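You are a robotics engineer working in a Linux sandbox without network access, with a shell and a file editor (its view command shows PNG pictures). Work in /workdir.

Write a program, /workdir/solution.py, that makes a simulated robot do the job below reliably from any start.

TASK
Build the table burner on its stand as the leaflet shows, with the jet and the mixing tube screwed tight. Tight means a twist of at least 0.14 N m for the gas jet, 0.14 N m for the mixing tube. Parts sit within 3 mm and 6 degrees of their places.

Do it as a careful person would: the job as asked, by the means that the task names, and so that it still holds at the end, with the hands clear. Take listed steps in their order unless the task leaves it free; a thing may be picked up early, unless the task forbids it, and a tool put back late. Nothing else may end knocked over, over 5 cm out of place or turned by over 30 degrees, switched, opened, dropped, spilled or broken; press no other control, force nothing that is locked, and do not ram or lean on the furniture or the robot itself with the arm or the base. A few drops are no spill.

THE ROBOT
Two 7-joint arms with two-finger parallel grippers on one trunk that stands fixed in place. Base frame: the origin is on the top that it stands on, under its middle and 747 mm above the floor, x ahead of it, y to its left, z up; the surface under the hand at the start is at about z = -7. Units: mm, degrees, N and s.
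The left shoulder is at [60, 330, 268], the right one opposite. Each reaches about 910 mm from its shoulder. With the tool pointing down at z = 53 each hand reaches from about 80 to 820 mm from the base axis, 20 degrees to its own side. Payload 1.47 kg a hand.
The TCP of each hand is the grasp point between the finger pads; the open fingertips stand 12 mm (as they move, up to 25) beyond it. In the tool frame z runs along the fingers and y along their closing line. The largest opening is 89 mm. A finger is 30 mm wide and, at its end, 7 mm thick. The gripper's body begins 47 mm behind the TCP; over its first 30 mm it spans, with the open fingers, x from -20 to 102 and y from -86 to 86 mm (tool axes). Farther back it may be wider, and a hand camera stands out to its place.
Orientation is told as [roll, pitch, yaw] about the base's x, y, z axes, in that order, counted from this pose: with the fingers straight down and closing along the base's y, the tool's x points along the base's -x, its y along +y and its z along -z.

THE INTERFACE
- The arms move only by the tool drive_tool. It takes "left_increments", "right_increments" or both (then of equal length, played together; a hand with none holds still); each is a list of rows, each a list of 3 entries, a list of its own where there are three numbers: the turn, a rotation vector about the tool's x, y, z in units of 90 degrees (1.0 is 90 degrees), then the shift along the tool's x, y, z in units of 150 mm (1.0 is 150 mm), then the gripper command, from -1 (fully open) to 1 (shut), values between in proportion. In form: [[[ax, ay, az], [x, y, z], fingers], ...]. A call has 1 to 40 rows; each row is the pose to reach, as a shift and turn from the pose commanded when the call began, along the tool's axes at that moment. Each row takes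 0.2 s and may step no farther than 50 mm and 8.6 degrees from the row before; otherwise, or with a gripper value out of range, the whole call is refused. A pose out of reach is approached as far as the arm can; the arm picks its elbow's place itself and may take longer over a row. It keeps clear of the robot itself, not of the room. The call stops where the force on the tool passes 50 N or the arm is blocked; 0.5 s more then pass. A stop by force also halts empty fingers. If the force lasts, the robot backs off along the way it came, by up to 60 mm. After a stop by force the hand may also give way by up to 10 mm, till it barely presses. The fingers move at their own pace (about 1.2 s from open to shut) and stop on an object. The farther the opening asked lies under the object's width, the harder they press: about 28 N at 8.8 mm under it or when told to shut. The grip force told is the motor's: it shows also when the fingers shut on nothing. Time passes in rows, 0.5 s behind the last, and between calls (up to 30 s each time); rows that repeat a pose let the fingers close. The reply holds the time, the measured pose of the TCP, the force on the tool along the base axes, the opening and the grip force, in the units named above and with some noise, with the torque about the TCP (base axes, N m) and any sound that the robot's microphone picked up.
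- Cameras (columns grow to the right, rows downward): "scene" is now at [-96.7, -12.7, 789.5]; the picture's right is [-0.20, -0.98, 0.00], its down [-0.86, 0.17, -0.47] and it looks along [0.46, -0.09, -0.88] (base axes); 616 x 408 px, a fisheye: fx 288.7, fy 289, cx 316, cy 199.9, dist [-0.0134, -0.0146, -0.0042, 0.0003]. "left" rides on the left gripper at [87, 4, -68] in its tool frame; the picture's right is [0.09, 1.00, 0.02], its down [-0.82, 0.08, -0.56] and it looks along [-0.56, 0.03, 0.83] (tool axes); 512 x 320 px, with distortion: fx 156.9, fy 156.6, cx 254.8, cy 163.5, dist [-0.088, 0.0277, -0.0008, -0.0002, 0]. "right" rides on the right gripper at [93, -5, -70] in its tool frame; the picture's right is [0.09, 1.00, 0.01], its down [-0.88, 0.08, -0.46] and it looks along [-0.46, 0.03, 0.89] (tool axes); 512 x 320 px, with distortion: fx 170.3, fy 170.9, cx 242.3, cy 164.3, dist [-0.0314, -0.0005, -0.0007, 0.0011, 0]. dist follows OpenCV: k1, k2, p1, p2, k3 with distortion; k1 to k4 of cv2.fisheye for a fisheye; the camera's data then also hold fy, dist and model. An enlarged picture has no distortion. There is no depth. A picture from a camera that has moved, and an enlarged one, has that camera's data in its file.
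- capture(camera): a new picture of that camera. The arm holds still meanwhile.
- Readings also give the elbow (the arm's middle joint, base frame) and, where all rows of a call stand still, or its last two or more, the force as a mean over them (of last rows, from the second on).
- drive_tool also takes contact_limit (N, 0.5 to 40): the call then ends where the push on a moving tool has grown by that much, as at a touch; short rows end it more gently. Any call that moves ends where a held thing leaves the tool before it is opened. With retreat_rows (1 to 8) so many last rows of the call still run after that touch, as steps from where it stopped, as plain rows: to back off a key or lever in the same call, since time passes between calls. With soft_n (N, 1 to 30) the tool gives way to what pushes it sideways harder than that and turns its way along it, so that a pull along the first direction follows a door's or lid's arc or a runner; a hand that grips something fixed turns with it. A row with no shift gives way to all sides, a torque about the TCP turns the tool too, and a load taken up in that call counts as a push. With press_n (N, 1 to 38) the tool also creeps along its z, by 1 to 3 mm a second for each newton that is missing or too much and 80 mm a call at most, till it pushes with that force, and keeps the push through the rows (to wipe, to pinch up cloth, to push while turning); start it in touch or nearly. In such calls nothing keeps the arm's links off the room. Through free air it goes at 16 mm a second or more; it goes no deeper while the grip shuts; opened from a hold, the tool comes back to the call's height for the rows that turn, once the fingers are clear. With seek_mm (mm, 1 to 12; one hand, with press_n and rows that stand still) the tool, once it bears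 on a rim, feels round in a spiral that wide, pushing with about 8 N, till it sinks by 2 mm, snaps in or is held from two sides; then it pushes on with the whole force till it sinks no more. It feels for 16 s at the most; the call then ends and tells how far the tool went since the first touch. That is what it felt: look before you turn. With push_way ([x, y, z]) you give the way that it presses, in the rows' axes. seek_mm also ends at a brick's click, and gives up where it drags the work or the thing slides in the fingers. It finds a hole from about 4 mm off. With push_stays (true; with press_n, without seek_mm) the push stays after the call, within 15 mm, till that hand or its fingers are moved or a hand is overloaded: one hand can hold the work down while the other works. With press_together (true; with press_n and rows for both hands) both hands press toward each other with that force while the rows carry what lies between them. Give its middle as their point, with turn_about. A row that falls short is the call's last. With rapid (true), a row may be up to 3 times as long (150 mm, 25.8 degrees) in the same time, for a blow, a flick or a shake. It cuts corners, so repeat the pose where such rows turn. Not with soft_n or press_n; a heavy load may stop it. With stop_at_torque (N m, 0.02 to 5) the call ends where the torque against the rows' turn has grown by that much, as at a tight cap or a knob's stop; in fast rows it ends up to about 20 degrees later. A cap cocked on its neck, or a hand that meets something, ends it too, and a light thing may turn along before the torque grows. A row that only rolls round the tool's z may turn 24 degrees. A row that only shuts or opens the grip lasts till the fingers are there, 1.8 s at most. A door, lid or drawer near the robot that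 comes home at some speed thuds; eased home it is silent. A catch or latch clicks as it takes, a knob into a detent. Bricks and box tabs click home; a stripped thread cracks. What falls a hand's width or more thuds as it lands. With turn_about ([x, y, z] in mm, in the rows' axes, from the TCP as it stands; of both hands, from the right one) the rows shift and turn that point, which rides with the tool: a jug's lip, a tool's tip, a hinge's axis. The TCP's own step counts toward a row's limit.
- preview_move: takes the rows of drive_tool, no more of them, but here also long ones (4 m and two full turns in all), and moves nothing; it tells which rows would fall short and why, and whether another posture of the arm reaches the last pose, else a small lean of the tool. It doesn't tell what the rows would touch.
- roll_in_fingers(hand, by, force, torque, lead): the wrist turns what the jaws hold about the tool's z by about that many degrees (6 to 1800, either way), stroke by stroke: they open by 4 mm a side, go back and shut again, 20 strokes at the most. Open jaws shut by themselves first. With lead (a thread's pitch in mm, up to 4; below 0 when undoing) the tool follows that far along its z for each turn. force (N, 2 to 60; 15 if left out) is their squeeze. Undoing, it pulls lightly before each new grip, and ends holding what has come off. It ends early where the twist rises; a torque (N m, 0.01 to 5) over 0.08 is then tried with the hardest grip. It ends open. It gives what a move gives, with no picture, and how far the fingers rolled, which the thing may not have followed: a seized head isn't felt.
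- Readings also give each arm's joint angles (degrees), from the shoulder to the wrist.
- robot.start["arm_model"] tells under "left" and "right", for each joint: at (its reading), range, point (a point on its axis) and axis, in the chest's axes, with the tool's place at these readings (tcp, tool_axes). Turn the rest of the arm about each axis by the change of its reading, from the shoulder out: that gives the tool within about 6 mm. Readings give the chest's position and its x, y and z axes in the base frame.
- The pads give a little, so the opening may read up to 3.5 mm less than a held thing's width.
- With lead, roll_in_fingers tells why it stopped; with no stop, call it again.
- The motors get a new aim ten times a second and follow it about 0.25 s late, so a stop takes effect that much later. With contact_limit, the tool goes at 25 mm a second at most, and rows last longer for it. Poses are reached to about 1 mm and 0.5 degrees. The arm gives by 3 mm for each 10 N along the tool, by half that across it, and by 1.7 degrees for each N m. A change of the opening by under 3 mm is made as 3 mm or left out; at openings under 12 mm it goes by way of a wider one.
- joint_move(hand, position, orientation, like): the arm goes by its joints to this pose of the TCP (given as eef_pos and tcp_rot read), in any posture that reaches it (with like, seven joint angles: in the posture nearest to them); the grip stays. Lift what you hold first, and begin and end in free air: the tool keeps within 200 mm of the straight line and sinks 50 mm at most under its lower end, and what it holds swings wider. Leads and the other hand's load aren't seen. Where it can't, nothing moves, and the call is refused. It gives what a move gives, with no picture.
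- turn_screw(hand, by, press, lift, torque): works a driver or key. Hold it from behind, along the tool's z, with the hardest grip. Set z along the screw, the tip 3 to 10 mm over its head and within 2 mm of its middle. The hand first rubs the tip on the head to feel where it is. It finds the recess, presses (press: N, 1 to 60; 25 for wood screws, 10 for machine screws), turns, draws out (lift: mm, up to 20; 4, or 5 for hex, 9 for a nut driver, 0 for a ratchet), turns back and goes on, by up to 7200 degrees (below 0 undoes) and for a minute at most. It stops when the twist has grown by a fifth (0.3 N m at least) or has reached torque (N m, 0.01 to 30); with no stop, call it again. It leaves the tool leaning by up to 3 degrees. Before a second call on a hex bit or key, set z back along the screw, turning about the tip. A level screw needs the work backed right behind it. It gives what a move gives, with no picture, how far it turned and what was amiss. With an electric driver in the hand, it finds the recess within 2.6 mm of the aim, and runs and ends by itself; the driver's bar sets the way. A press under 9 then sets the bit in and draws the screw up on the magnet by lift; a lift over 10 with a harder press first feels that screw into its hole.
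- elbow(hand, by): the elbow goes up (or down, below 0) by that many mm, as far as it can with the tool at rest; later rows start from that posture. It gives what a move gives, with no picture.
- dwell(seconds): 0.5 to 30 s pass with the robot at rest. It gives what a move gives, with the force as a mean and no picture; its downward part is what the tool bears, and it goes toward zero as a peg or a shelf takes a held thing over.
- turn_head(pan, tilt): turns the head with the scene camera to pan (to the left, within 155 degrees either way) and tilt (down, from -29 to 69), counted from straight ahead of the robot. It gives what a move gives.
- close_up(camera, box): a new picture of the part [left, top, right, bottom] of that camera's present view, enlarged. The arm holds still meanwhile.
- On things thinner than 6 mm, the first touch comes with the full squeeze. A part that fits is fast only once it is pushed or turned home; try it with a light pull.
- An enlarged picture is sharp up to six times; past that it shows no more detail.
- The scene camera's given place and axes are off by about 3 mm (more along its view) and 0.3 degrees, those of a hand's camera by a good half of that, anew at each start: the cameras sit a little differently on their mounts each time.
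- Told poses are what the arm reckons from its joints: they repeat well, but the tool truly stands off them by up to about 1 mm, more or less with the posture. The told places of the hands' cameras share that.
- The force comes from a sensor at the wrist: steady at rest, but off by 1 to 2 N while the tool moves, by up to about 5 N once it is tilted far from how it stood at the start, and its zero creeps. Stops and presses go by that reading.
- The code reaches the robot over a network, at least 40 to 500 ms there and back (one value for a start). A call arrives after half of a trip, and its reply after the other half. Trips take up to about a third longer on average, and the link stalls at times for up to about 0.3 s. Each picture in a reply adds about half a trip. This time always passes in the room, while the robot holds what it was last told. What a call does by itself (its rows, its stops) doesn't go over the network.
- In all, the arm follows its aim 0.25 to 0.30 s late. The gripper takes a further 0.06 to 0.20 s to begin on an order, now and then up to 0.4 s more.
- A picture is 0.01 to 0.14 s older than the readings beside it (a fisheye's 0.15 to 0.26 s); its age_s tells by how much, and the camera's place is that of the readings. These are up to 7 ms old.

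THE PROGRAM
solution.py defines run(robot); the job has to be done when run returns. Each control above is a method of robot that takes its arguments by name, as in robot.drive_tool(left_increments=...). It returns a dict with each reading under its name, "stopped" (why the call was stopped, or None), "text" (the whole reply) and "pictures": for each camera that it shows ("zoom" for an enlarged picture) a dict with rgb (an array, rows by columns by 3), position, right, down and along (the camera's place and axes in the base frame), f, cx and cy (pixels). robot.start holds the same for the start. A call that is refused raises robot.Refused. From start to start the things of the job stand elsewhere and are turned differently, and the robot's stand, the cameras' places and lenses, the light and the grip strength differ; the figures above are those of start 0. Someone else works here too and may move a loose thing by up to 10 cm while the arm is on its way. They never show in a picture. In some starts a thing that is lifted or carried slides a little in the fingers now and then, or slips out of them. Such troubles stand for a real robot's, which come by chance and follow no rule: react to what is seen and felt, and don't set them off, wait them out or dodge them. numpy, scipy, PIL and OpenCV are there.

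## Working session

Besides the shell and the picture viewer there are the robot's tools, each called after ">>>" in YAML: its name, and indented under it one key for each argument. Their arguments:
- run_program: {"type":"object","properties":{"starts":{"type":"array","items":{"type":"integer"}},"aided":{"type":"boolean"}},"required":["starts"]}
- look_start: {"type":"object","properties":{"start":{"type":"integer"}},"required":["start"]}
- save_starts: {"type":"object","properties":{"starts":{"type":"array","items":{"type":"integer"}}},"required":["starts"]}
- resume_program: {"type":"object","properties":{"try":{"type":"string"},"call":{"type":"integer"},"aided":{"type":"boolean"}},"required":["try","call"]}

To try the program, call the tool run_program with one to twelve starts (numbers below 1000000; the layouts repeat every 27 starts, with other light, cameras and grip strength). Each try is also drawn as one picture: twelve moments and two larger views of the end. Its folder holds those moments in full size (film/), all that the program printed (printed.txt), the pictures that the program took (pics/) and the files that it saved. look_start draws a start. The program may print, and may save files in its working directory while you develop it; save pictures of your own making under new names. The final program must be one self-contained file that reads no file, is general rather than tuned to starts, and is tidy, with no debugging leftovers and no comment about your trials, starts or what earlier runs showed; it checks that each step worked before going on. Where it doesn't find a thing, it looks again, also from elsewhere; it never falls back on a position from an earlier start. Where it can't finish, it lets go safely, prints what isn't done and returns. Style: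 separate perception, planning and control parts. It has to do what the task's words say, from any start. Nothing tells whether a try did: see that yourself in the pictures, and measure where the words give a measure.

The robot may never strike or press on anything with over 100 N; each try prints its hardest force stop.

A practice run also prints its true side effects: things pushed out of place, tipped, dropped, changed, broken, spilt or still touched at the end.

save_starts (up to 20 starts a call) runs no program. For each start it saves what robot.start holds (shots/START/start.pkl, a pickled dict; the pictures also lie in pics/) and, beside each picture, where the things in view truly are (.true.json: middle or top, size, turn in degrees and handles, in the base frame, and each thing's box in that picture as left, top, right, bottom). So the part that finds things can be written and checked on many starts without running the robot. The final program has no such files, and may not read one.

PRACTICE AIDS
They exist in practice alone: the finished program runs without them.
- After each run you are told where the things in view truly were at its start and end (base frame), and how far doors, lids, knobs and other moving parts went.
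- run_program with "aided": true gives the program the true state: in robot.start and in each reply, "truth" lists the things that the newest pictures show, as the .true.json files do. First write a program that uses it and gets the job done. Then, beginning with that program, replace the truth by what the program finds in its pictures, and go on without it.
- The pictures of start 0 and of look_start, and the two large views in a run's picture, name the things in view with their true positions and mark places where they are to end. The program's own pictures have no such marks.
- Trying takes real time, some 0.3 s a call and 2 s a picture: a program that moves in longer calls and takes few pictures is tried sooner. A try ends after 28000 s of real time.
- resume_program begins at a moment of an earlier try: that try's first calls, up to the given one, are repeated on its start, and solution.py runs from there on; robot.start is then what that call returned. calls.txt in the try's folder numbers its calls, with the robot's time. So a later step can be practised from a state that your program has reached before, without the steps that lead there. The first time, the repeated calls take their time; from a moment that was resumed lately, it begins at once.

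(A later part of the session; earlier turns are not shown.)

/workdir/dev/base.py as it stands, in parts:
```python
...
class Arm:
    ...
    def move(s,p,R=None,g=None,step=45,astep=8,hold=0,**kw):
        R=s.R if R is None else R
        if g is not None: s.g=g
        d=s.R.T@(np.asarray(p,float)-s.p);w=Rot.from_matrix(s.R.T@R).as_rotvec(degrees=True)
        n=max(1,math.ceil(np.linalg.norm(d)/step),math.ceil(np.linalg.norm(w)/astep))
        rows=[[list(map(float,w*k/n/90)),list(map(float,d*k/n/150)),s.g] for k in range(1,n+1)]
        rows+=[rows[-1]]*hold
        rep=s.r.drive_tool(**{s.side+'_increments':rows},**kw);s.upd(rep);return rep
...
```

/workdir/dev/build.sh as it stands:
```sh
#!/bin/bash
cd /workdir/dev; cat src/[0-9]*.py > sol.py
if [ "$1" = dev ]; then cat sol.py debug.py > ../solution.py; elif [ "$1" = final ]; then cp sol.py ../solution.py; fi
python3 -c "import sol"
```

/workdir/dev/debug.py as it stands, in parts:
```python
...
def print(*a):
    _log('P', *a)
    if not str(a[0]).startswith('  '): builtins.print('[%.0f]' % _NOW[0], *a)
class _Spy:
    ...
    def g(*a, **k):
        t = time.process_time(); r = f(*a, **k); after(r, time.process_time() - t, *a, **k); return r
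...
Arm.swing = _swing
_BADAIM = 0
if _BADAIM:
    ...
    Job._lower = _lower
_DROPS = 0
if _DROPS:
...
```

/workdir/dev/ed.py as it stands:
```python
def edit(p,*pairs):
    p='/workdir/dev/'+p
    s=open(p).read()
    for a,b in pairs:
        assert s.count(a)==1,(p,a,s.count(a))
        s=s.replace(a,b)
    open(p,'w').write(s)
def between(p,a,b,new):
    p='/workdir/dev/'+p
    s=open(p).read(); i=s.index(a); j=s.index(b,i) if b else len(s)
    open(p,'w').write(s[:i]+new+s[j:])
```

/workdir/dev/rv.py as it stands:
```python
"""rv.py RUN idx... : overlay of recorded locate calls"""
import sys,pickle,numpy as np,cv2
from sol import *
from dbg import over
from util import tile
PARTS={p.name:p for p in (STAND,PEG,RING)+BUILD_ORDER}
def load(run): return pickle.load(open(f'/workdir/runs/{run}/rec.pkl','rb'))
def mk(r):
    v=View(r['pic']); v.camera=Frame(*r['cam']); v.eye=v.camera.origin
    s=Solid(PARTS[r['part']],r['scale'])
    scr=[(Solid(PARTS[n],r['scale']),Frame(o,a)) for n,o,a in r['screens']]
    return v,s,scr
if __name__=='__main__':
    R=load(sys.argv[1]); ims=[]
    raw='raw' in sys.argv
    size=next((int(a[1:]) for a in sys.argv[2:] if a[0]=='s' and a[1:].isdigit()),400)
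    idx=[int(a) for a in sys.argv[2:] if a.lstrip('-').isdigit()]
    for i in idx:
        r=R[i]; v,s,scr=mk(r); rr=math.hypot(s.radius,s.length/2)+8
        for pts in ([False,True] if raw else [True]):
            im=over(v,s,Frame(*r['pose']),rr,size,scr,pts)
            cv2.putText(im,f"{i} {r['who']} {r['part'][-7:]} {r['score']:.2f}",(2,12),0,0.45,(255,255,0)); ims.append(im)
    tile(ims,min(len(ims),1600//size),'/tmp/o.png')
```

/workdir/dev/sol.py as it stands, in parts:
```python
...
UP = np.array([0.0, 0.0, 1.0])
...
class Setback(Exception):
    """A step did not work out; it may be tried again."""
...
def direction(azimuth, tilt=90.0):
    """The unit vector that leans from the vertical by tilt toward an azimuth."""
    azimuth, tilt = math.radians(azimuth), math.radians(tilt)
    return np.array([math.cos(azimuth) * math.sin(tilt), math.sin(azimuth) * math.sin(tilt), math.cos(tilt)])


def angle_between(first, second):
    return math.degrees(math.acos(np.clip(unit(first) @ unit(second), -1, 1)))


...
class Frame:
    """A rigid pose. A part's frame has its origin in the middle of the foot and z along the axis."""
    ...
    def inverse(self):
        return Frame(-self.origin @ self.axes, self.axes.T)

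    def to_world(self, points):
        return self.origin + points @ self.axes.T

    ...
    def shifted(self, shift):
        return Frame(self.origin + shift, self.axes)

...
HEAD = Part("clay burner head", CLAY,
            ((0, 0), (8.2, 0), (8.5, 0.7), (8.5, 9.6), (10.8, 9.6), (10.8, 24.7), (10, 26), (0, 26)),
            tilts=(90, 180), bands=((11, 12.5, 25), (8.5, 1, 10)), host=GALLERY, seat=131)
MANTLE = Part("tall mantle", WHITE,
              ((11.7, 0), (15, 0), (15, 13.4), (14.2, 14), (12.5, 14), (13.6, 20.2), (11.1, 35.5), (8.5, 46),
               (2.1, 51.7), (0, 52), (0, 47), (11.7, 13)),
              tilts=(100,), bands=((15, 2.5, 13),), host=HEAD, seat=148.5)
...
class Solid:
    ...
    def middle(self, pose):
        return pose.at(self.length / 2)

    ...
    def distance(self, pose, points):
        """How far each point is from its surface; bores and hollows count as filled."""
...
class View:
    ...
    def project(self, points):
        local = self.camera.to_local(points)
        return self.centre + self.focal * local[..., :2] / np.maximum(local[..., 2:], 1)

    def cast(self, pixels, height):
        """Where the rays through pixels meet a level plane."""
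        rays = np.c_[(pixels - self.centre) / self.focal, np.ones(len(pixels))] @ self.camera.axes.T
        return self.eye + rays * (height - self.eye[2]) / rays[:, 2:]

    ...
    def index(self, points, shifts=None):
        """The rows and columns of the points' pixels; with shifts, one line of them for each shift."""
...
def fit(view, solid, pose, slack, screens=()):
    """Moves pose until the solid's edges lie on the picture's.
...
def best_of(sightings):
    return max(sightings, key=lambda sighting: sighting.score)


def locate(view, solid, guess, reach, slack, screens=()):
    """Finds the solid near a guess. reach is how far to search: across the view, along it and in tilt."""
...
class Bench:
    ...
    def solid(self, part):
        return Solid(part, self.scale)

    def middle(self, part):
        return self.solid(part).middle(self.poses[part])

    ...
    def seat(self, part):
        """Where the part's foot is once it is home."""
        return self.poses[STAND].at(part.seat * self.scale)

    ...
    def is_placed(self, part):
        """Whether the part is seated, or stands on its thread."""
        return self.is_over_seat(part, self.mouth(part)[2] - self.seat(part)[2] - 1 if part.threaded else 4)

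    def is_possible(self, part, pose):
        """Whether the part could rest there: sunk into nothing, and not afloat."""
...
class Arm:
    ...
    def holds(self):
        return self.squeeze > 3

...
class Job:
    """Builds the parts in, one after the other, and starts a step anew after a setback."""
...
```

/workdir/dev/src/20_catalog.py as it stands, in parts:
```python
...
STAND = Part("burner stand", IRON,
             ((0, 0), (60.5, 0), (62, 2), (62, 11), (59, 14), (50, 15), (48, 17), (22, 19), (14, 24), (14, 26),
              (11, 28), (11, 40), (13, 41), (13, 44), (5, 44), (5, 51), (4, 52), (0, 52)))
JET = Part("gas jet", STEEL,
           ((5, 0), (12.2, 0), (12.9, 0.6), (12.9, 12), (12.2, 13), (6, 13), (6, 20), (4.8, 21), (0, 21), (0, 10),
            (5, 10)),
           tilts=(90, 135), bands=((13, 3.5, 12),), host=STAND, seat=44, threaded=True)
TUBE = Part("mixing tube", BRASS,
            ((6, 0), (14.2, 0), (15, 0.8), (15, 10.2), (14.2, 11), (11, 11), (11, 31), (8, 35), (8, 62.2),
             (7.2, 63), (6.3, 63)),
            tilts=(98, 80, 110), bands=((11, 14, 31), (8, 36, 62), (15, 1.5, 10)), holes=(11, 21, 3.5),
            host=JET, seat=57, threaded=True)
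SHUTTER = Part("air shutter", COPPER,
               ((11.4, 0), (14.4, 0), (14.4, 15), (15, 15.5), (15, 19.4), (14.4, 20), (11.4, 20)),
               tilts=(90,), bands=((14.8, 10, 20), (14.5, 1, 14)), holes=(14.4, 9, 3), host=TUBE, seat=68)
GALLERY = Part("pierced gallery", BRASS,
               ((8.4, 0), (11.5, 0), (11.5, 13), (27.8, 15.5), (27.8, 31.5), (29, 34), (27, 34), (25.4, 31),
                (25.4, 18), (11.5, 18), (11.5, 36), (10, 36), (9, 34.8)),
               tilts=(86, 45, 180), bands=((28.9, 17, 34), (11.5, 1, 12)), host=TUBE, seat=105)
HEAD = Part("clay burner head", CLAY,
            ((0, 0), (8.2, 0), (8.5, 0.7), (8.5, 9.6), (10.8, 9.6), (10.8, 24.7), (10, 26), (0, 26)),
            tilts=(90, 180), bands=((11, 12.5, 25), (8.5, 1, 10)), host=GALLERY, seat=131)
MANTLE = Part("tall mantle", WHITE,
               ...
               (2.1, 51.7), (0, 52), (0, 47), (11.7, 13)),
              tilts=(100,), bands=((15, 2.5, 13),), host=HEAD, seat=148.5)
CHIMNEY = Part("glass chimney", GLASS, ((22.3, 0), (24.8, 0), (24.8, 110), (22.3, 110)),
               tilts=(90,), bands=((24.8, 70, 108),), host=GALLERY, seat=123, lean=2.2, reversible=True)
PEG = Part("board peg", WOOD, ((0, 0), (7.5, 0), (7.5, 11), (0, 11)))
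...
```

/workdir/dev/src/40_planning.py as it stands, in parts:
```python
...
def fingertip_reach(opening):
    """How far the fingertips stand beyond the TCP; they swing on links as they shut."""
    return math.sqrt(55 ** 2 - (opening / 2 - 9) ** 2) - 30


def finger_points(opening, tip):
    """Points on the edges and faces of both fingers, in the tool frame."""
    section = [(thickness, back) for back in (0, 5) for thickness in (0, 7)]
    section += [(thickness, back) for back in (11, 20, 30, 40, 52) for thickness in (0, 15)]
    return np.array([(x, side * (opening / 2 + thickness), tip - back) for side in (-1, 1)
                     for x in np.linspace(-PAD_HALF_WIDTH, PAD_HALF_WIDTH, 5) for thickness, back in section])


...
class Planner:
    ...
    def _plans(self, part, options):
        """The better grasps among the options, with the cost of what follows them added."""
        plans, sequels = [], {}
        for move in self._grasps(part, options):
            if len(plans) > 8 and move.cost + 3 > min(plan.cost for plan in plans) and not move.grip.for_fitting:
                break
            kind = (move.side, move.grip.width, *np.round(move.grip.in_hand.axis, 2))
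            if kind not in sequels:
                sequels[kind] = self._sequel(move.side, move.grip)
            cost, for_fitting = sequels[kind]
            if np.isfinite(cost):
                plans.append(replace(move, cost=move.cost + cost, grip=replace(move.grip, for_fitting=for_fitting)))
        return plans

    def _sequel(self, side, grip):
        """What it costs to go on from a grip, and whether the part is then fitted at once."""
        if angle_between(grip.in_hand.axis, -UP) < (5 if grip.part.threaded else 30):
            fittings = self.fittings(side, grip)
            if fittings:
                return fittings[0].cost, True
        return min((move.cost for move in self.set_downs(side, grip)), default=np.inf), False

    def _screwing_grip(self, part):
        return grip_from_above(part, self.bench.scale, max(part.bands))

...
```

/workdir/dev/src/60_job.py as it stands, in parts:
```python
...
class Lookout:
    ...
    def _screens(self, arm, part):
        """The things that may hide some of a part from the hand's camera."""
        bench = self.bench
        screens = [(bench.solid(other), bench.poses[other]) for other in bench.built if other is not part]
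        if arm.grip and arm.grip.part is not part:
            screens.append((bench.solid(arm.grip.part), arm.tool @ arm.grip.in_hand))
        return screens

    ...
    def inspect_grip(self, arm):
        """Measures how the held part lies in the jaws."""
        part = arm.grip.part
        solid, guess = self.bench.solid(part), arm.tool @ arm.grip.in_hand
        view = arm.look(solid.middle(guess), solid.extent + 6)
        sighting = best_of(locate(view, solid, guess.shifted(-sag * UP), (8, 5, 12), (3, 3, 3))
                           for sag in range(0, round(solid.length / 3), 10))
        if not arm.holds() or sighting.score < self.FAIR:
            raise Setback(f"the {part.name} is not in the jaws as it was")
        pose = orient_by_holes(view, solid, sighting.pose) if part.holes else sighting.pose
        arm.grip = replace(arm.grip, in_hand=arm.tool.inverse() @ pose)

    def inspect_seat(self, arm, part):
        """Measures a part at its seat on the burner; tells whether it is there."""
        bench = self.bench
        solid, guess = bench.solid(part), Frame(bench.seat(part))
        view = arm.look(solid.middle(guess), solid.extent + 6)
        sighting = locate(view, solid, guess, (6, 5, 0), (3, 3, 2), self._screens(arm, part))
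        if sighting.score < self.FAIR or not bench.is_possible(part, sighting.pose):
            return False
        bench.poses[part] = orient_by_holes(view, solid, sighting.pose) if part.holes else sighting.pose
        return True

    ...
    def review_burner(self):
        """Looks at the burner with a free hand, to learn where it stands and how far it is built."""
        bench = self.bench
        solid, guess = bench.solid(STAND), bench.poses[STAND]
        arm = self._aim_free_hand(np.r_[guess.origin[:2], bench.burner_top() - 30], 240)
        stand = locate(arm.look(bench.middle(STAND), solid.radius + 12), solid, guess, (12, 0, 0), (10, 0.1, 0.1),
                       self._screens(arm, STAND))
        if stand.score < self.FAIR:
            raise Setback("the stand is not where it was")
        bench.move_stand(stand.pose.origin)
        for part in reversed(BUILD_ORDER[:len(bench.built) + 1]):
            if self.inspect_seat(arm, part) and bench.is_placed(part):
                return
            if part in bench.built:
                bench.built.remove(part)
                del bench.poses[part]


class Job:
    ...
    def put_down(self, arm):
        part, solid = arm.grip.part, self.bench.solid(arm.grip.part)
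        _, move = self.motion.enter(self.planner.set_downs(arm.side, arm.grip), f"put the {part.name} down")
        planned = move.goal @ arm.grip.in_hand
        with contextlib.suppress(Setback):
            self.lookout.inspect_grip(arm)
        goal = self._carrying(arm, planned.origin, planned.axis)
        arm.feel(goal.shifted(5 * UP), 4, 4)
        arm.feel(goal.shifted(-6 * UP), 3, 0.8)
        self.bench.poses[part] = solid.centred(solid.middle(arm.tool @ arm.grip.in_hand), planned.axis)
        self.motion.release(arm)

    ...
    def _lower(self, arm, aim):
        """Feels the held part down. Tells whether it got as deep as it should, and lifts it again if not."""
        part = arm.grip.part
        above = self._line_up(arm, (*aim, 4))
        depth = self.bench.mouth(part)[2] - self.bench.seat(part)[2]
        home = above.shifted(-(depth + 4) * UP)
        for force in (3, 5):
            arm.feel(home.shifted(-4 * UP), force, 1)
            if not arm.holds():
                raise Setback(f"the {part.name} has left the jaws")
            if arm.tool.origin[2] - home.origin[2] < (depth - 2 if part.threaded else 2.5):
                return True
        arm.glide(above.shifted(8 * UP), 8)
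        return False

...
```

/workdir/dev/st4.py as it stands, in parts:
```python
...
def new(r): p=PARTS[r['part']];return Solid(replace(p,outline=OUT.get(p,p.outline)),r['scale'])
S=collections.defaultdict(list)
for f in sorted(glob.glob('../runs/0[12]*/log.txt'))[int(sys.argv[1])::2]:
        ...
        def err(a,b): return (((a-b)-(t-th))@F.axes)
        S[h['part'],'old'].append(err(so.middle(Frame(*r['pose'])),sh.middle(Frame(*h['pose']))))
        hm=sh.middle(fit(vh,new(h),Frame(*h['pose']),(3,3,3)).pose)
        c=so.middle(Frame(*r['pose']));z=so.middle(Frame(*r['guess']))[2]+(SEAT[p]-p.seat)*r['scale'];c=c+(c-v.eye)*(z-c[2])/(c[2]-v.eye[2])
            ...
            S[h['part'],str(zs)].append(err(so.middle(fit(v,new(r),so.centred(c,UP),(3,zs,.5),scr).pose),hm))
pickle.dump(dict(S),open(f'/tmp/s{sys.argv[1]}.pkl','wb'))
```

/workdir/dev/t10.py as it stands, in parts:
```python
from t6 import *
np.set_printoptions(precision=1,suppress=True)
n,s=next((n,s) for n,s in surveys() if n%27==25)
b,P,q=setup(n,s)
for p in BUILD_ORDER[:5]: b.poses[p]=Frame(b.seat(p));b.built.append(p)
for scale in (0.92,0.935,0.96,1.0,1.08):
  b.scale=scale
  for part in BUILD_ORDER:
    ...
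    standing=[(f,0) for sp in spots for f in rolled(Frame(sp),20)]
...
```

```bash
cd /workdir/dev; export OMP_NUM_THREADS=1 OPENBLAS_NUM_THREADS=1; python3 refit3.py head "((0,0),(8.6,0),(8.6,9),(11.1,9),(11.1,24),(10,25),(0,25))" | tail -1
cat > /tmp/e.py <<'E'
from ed import *
edit('src/20_catalog.py',
("host=STAND, seat=44,","host=STAND, seat=44.3,"),
("""(15, 0.8), (15, 10.2), (14.2, 11), (11, 11), (11, 31), (8, 35), (8, 62.2),
             (7.2, 63), (6.3, 63)),""","""(15, 0.7), (15, 10.2), (14.2, 11), (11, 11), (11, 31), (8, 35), (8, 62), (7, 63),
             (6.3, 63)),"""),
("host=JET, seat=57,","host=JET, seat=57.4,"),("host=TUBE, seat=68)","host=TUBE, seat=68.4)"),("host=TUBE, seat=105)","host=TUBE, seat=104.4)"),
("((0, 0), (8.2, 0), (8.5, 0.7), (8.5, 9.6), (10.8, 9.6), (10.8, 24.7), (10, 26), (0, 26))","((0, 0), (8.6, 0), (8.6, 9), (11.1, 9), (11.1, 24), (10, 25), (0, 25))"),
("bands=((11, 12.5, 25), (8.5, 1, 10)), host=GALLERY, seat=131)","bands=((11, 12.5, 24), (8.5, 0.5, 9)), host=GALLERY, seat=131.4)"),
("seat=148.5","seat=147.5"),
("(24.8, 0), (24.8, 110)","(24.6, 0), (24.6, 110)"),("bands=((24.8, 70, 108),), host=GALLERY, seat=123,","bands=((24.6, 70, 108),), host=GALLERY, seat=122.4,"))
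E
PYTHONPATH=. python3 /tmp/e.py; ./build.sh
cat > t15.py <<'E'
import glob,time
from rv import *
np.set_printoptions(precision=1,suppress=True,linewidth=200)
n=collections.Counter()
for f in sorted(glob.glob('../runs/0[12]*/rec.pkl'))[int(sys.argv[1])::2]:
    run=f.split('/')[2]
    if int(run[:3])<19: continue
    for k,r in enumerate(load(run)):
        if r['who']!='inspect_seat' or r['score']>.62: continue
        v,so,scr=mk(r);g=Frame(*r['guess']);t=time.time();s=locate(v,so,g,(8,5,18),(3,3,4),scr)
        if max(s.score,r['score'])>.38: print(r['part'][-7:],run[1:3]+run[9:],k,'%.2f>%.2f'%(r['score'],s.score),s.pose.origin-g.origin,'%.0f'%angle_between(s.pose.axis,UP),'%.1fs'%(time.time()-t))
E
(python3 t15.py 0 > /tmp/a.txt & python3 t15.py 1 > /tmp/b.txt; wait); sort /tmp/a.txt /tmp/b.txt
```

```text
{'inspect_seat': array([ 0.21, -0.13,  0.97,  0.81]), 'inspect_mouth1': array([-0.05, -0.23,  0.49,  0.74]), '<genexpr>': array([-0.44, -0.02,  0.18,  0.69]), 'inspect': array([-0.16, -0.14, -0.34,  0.81]), 'inspect_mouth0': array([ 0.05, -0.27,  0.25,  0.8 ])}
 mantle 24124 69 0.44>0.73 [ 0.6 -0.4  2.8] 18 0.3s
 mantle 24124 71 0.48>0.84 [-0.2 -0.2  2.2] 18 0.4s
chimney 1969 104 0.25>0.44 [ 4.9 -0.2  5.9] 16 0.4s
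chimney 1969 154 0.21>0.45 [ 7.  -1.1 13.9] 12 0.4s
chimney 1970 88 0.59>0.70 [0.9 0.9 0.6] 0 0.4s
chimney 1976 83 0.62>0.67 [-2.1 -0.6 -2.6] 1 0.4s
chimney 1976 85 0.62>0.68 [ 0.5 -0.3 -1.3] 0 0.4s
chimney 2087 115 0.58>0.59 [ 2.5  1.8 -0.5] 1 0.4s
chimney 24116 86 0.58>0.58 [ 3.9 -3.1  0.7] 2 0.4s
chimney 24127 94 0.60>0.61 [3.5 1.  0.7] 1 0.4s
er head 21103 134 0.39>0.36 [-9.8 -5.1  7.6] 12 0.3s
er head 21103 148 0.38>0.41 [ -4.4   2.9 -11. ] 9 0.3s
er head 21103 151 0.41>0.36 [-6.4 -9.9  7. ] 10 0.3s
er head 21103 154 0.40>0.40 [ 1.5 -3.1 -9.6] 29 0.3s
er head 21103 157 0.38>0.38 [-4.7 -6.  11. ] 3 0.3s
er head 22102 89 0.55>0.68 [ -2.1   4.9 -11.6] 5 0.3s
er head 22102 95 0.43>0.66 [ -2.2   5.3 -11.1] 5 0.3s
er head 22108 65 0.55>0.57 [-2.9 -1.7 -9.4] 1 0.3s
gallery 21103 128 0.55>0.55 [ 0.6 -0.  -0.1] 3 0.4s
gallery 21103 131 0.54>0.54 [-0.1  0.6  0.2] 4 0.4s
gallery 21103 135 0.55>0.55 [-0.1  0.8  0.4] 4 0.4s
gallery 21103 139 0.53>0.54 [0.  0.6 0.2] 4 0.4s
gallery 21103 144 0.52>0.53 [-0.   0.3 -0.7] 4 0.5s
gallery 21103 149 0.54>0.54 [-0.1  0.7  0.2] 5 0.4s
gallery 21103 152 0.54>0.54 [-0.1  0.8  0.2] 5 0.4s
gallery 21103 155 0.54>0.54 [-0.1  0.6 -0. ] 4 0.4s
gallery 21103 158 0.55>0.55 [-0.2  0.7  0.4] 4 0.5s
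gas jet 1974 13 0.54>0.64 [ 2.1 -1.3 -7.1] 5 0.2s
gas jet 1979 13 0.59>0.68 [ 0.7 -0.9 -8.5] 7 0.2s
gas jet 2080 13 0.57>0.65 [ 0.9  1.2 -8.9] 6 0.2s
gas jet 2081 13 0.58>0.62 [  0.5   0.6 -10.3] 7 0.2s
gas jet 2085 13 0.56>0.62 [ 0.5 -0.1 -9.4] 7 0.2s
gas jet 22102 13 0.53>0.60 [ 1.7 -1.  -9. ] 5 0.2s
gas jet 22102 19 0.53>0.61 [ 1.5 -1.  -9.3] 5 0.2s
gas jet 22104 13 0.55>0.64 [  0.4  -1.  -10.6] 6 0.2s
gas jet 22109 13 0.56>0.62 [ 1.2  0.7 -9.5] 6 0.3s
gas jet 22109 18 0.56>0.61 [ 0.6  0.9 -9.9] 7 0.2s
gas jet 22111 14 0.50>0.56 [ 0.7  0.8 -9.2] 6 0.2s
gas jet 24127 13 0.57>0.66 [ 1.2 -0.9 -7.7] 6 0.2s
shutter 2082 40 0.56>0.63 [ -0.7  -3.4 -16.6] 11 0.3s
shutter 22110 41 0.61>0.70 [ -0.   -2.4 -17.1] 8 0.3s
shutter 22113 58 0.61>0.71 [ -0.5  -2.1 -17.4] 7 0.2s
```

```bash
cd /workdir/dev; export OMP_NUM_THREADS=1 OPENBLAS_NUM_THREADS=1; cat > /tmp/e.py <<'E'
from ed import *
edit('src/60_job.py',
('''        sighting = best_of(locate(view, solid, guess.shifted(-sag * UP), (8, 5, 12), (3, 3, 3))
                           for sag in range(0, round(solid.length / 3), 10))
''','''        guesses = [guess.shifted(-sag * UP) for sag in range(0, round(solid.length / 3), 10)]
        sighting = best_of(locate(view, solid, pose, (8, 5, 12), (3, 3, 3), self._screens(arm, part))
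                           for pose in guesses)
'''),
('''        """Measures a part at its seat on the burner; tells whether it is there."""''',
 '''        """Looks for a part on the burner, straight or cocked; tells whether it is there."""'''),
('''        sighting = locate(view, solid, guess, (6, 5, 0), (3, 3, 2), self._screens(arm, part))
        if sighting.score < self.FAIR or not bench.is_possible(part, sighting.pose):
            return False
''','''        straight, cocked = (locate(view, solid, guess, reach, (3, 3, 2), self._screens(arm, part))
                            for reach in ((6, 5, 0), (8, 5, 18)))
        sighting = cocked if 0.85 * cocked.score > straight.score else straight
        if sighting.score < self.GOOD or not bench.is_possible(part, sighting.pose):
            if part in bench.built or bench.is_placed(part):
                del bench.poses[part]
            return False
'''),
('''            if self.inspect_seat(arm, part) and bench.is_placed(part):
                return
            if part in bench.built:
                bench.built.remove(part)
                del bench.poses[part]
''','''            found = self.inspect_seat(arm, part)
            if part in bench.built and not bench.is_placed(part):
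                bench.built.remove(part)
            if found:
                return
'''),
('''        """Feels the held part down. Tells whether it got as deep as it should, and lifts it again if not."""''',
 '''        """Feels the held part down. Tells whether it went in straight and deep enough, and lifts it again if not."""'''),
('''            if not arm.holds():
                raise Setback(f"the {part.name} has left the jaws")
''','''            self.lookout.inspect_grip(arm)
            if angle_between((arm.tool @ arm.grip.in_hand).axis, UP) > 4:
                break
'''))
E
PYTHONPATH=. python3 /tmp/e.py; ./build.sh; awk 'length>120' src/*.py
python3 - <<'E'
s=open('st4.py').read()
a=s.index("        hm=sh.middle");b=s.index("pickle.dump")
s=s[:a]+'''        hm=sh.middle(fit(vh,sh,Frame(*h['pose']),(3,3,3)).pose)
        g=Frame(*r['guess']).shifted((p.seat-OLD[p])*r['scale']*UP);c=so.middle(locate(v,so,g,(6,0,0),(3,.3,.5),scr).pose)
        S[h['part'],'new'].append(err(c,hm));c2=v.cast(v.project(c[None]),so.middle(g)[2])[0];S[h['part'],'cast'].append(err(c2,hm))
'''+s[b:]
s=s.replace("S=collections.defaultdict(list)","OLD={STAND:0,JET:44,TUBE:57,GALLERY:105,HEAD:131};S=collections.defaultdict(list)").replace("        S[h['part'],'old']","        #")
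open('st5.py','w').write(s)
E
(python3 st5.py 0 & python3 st5.py 1; wait); python3 - <<'E'
import pickle,numpy as np
np.set_printoptions(precision=2,suppress=True)
A,B=[pickle.load(open(f'/tmp/s{k}.pkl','rb')) for k in (0,1)]
for k in sorted(A): a=np.array(A[k]+B[k]);a=a[np.linalg.norm(a,axis=1)<5];print(k,len(a),a.mean(0),a.std(0))
E
```

```text
('air shutter', 'cast') 88 [0.39 0.05 0.26] [0.6  0.65 0.63]
('air shutter', 'new') 88 [0.41 0.05 0.3 ] [0.6  0.65 0.75]
('clay burner head', 'cast') 88 [ 0.53  0.02 -0.07] [0.42 0.39 0.53]
('clay burner head', 'new') 88 [ 0.54  0.02 -0.05] [0.41 0.39 0.52]
('gas jet', 'cast') 8 [ 0.25  0.13 -0.13] [0.46 0.33 0.29]
('gas jet', 'new') 8 [ 0.29  0.13 -0.07] [0.41 0.33 0.26]
('glass chimney', 'cast') 91 [ 0.51 -0.06  0.79] [0.71 0.73 0.66]
('glass chimney', 'new') 91 [ 0.56 -0.06  0.92] [0.72 0.73 0.68]
('mixing tube', 'cast') 88 [ 0.32 -0.1   0.27] [0.43 0.42 0.53]
('mixing tube', 'new') 88 [ 0.49 -0.1   0.54] [0.46 0.42 0.62]
('pierced gallery', 'cast') 88 [-0.19 -0.13 -0.05] [0.48 0.43 0.44]
('pierced gallery', 'new') 88 [-0.19 -0.13 -0.06] [0.45 0.43 0.6 ]
('tall mantle', 'cast') 108 [ 0.13 -0.03  0.59] [0.52 0.45 0.52]
('tall mantle', 'new') 108 [ 0.21 -0.03  0.69] [0.59 0.45 0.67]
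```

```bash
cd /workdir/dev; export OMP_NUM_THREADS=1 OPENBLAS_NUM_THREADS=1; grep -B7 "has moved" ../runs/024_start127/log.txt | cut -c1-170; python3 - <<'E'
from PIL import Image
ids=[250,254,257,268,269,270,277,283,287,289]
o=Image.new('RGB',(4*380,3*240))
for k,i in enumerate(ids):
    im=Image.open(f'../runs/023_start124/pics/{i}_zoom.png');im.thumbnail((380,240));o.paste(im,(k%4*380,k//4*240))
o.save('/tmp/o.png')
E
```

```text
[  85]   . joint r  [259.7, 177.0, 98.4] [0.1, 0.2, 150.0] F [-0.1, 0.0, 0.3] w 88.8 0.0 q [ 69  23  -1 109   0  48  98] dq 0
[  86]  LOC10 inspect gas jet score 0.91 foot [259.5  177.09  -0.74] d [0.39 0.22 0.76] az -143 tilt 0.2 dang 0.2
[  86]  ANY 0.91 [259.48 177.1   -0.78] az -139 tilt 0.2
[  90]   . drive r  [258.6, 176.6, 58.2] [-0.2, -0.1, 150.0] F [0.0, 0.1, 0.3] w 36.7 0.0 
[  90]   T gas jet [187.0, 190.0, 8.0] tilt 0
[  90]  LOC11 inspect gas jet score 0.24 foot [260.69 176.47  -0.84] d [ 1.46 -0.05 -0.11] az 66 tilt 3.5 dang 3.5
[  90]  ANY 0.27 [267.16 162.41  11.15] az 113 tilt 89.7
[  90] P Setback: the gas jet has moved.
```

View /tmp/o.png

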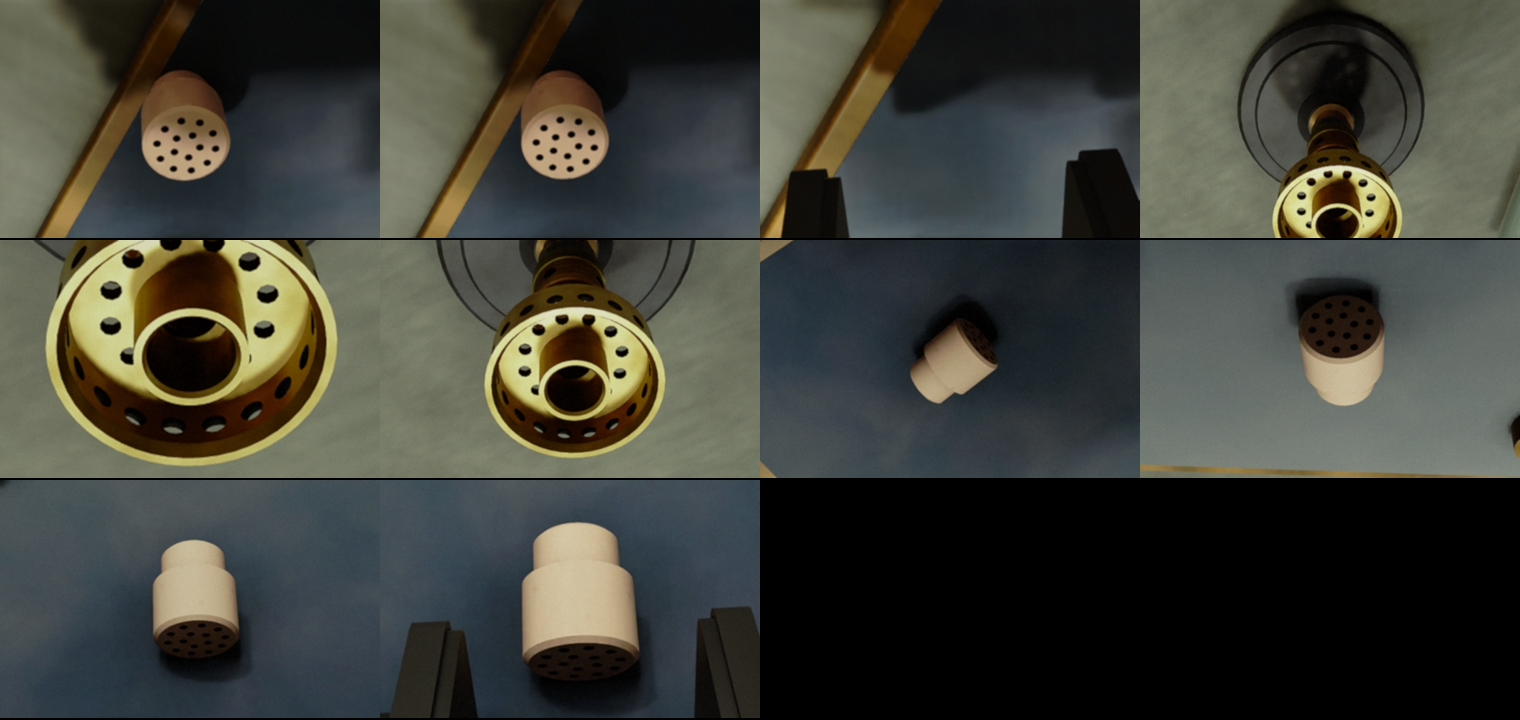

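```bash
cd /workdir/dev; export OMP_NUM_THREADS=1 OPENBLAS_NUM_THREADS=1; cat > /tmp/e.py <<'E'
from ed import *
edit('src/40_planning.py',
('''        if angle_between(grip.in_hand.axis, -UP) < (5 if grip.part.threaded else 30):
            fittings''','''        if self._suits_fitting(grip):
            fittings'''),
('''    def _screwing_grip(self, part):''','''    def _suits_fitting(self, grip):
        """Whether the grip is straight enough, and lets the part get home before the fingers meet its host."""
        bench, part = self.bench, grip.part
        tool = Frame(bench.seat(part)) @ grip.in_hand.inverse()
        fingers = tool.to_world(finger_points(grip.width, fingertip_reach(grip.width)))
        gap = bench.solid(part.host).distance(Frame(bench.seat(part.host)), fingers).min()
        return gap > 1.5 and angle_between(tool.axis, -UP) < (5 if part.threaded else 30)

    def _screwing_grip(self, part):'''))
between('debug.py','_BADAIM = 0','_DROPS = 0','''_BADAIM = 0.5
if _BADAIM:
    _lw = Job._lower; _bad = set()
    def _lower(self, arm, aim):
        part = arm.grip.part
        if part not in _bad:
            _bad.add(part); g = np.random.default_rng()
            if g.random() < (_BADAIM if part is MANTLE else 0.15):
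                aim = g.uniform(1.8, 3) * direction(g.choice((0, 0, 180)) + g.uniform(-40, 40))[:2]; print('TEST bad aim', part.name, aim)
        return _lw(self, arm, aim)
    Job._lower = _lower
''')
E
PYTHONPATH=. python3 /tmp/e.py; grep -n "_DROPS" debug.py; ./build.sh dev; awk 'length>120' src/*.py;  (python3 t6.py 0 0 > /tmp/a.txt &  python3 t6.py 1 0 > /tmp/b.txt; wait); grep -hv "ng tube" /tmp/a.txt /tmp/b.txt; grep -c "NO\|LOOP" /tmp/a.txt /tmp/b.txt; (python3 t5.py 0 > /tmp/a.txt &  python3 t5.py 1 > /tmp/b.txt; wait); grep -hv "tube" /tmp/a.txt /tmp/b.txt | cut -c1-150; python3 t10.py | grep head
```

```text
82:_DROPS = 0
83:if _DROPS:
88:            if _rng.random() < _DROPS:
42 gallery l c5.4 w57 s10 l-35 6s
1 gallery l c4.2 w60 s13 l-32 4s
6 chimney l c5.5 w50 s35 l55 8s >0(2.4) | l c2.1 w50 s0 l0 0s
10 chimney l c5.6 w52 s27 l63 7s
13 gallery l c5.4 w55 s26 l19 6s
13 er head l c11.6 w21 s71 l-19 6s >0(5.9) | r c3.5 w21 s0 l0 0s
43 chimney l c5.7 w47 s78 l-12 5s >0(2.9) | l c2.6 w47 s0 l0 0s
46 chimney l c7.6 w46 s71 l24 8s >0(2.6) | l c2.5 w46 s0 l0 0s
/tmp/a.txt:0
/tmp/b.txt:0
0 er head l cost 7.4 fit 1 w 23 slant 0 tilt 0 camup 0.0 route 2 sd 2.0 0 t 0.2
0 r4.2/2.1 sh3.7 r3.6/2.3 r2.6/1.1 l4.3/1.7 r2.3/1.2
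3 gas jet r cost 5.8 fit 1 w 26 slant 0 tilt 0 camup 0.0 route 2 sd 2.2 0 t 0.3
3 er head r cost 5.6 fit 1 w 22 slant 0 tilt 0 camup 0.0 route 1 sd 2.0 0 t 0.2
3  mantle r cost 7.0 fit 1 w 30 slant 12 tilt 12 camup -0.2 route 1 sd 1.6 0 t 1.3
3 r3.5/2.3 l3.0/1.3 r2.2/1.2
5 shutter r cost 6.1 fit 1 w 31 slant 0 tilt 0 camup 0.0 route 2 sd 2.3 0 t 0.2
5  mantle l cost 7.1 fit 1 w 31 slant 12 tilt 12 camup -0.2 route 2 sd 1.7 0 t 1.4
7 shutter r cost 6.1 fit 1 w 30 slant 25 tilt 25 camup 0.4 route 2 sd 2.5 0 t 4.5
11 gallery l cost 6.7 fit 1 w 62 slant 0 tilt 0 camup 0.0 route 3 sd 1.1 0 t 0.2
42 shutter r cost 6.9 fit 1 w 29 slant 0 tilt 0 camup 0.0 route 1 sd 2.3 0 t 0.3
42  mantle r cost 7.8 fit 1 w 30 slant 0 tilt 0 camup 0.0 route 1 sd 1.7 0 t 0.2
50 er head l cost 6.1 fit 1 w 23 slant 0 tilt 0 camup 0.0 route 2 sd 2.1 0 t 0.2
52 er head l cost 7.0 fit 1 w 21 slant 0 tilt 0 camup 0.0 route 3 sd 2.1 0 t 0.2
1  mantle r cost 7.0 fit 1 w 31 slant 0 tilt 0 camup 0.0 route 1 sd 1.7 0 t 0.2
1 r3.9/2.2 sh3.6 r3.9/2.4 l4.2/1.3 r4.0/2.0 r2.2/1.2
4 er head l cost 8.0 fit 1 w 21 slant 0 tilt 0 camup 0.0 route 3 sd 2.1 0 t 0.2
6  mantle l cost 5.7 fit 1 w 30 slant 0 tilt 0 camup 0.0 route 2 sd 1.7 0 t 0.2
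6 chimney l cost 5.5 fit 0 w 50 slant 35 tilt 55 camup 0.8 route 2 sd 2.2 0 t 7.4
10 chimney l cost 5.6 fit 1 w 52 slant 27 tilt 63 camup 0.9 route 2 sd 1.2 0 t 7.6
13 er head l cost 11.6 fit 0 w 21 slant 71 tilt 19 camup -0.3 route 2 sd 6.2 0 t 6.6
43 chimney l cost 5.7 fit 0 w 47 slant 78 tilt 12 camup -0.2 route 2 sd 3.3 0 t 5.0
46 chimney l cost 7.6 fit 0 w 46 slant 71 tilt 24 camup 0.3 route 1 sd 2.7 0 t 8.4
49 er head l cost 5.5 fit 1 w 24 slant 0 tilt 0 camup 0.0 route 2 sd 2.0 0 t 0.2
53  mantle r cost 6.4 fit 1 w 31 slant 0 tilt 0 camup 0.0 route 1 sd 1.7 0 t 0.2
0.92 er head s78:5/50 z-1.0 s71:8/49 z-0.9 s65:10/38 z-0.9 s58:13/37 z-0.8 s45:31/0 z-0.7 s35:38/0 z-0.6 s-35:31/15 z-0.6 s27:51/0 z-0.5 s-27:38/7 z-0.5
0.935 er head s78:5/50 z-1.0 s71:8/48 z-0.9 s65:10/38 z-0.9 s58:12/37 z-0.8 s45:31/0 z-0.7 s35:39/0 z-0.6 s-35:31/15 z-0.6 s27:51/0 z-0.5 s-27:38/7 z-0.5
0.96 er head s78:5/50 z-1.0 s71:8/47 z-0.9 s65:10/40 z-0.9 s58:12/37 z-0.8 s45:31/0 z-0.7 s35:38/0 z-0.6 s-35:31/15 z-0.6 s27:51/0 z-0.5 s-27:38/7 z-0.5
1.0 er head s78:5/49 z-1.0 s71:9/47 z-0.9 s65:10/38 z-0.9 s58:12/38 z-0.8 s45:31/0 z-0.7 s35:40/0 z-0.6 s-35:30/15 z-0.6 s27:51/0 z-0.5 s-27:38/7 z-0.5
1.08 er head s78:5/49 z-1.0 s71:7/46 z-0.9 s65:10/37 z-0.9 s58:12/37 z-0.8 s45:30/0 z-0.7 s35:43/0 z-0.6 s-35:29/13 z-0.6 s27:51/0 z-0.5 s-27:39/7 z-0.5
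```

```bash
cd /workdir/dev; cat > /tmp/e.py <<'E'
from ed import *
edit('src/40_planning.py',
("kind = (move.side, move.grip.width, *np.round(move.grip.in_hand.axis, 2))","kind = (move.side, move.grip.width, self._suits_fitting(move.grip), *np.round(move.grip.in_hand.axis, 2))"))
E
PYTHONPATH=. python3 /tmp/e.py; ./build.sh dev; awk 'length>120' src/*.py
```

```text
(no output)
```

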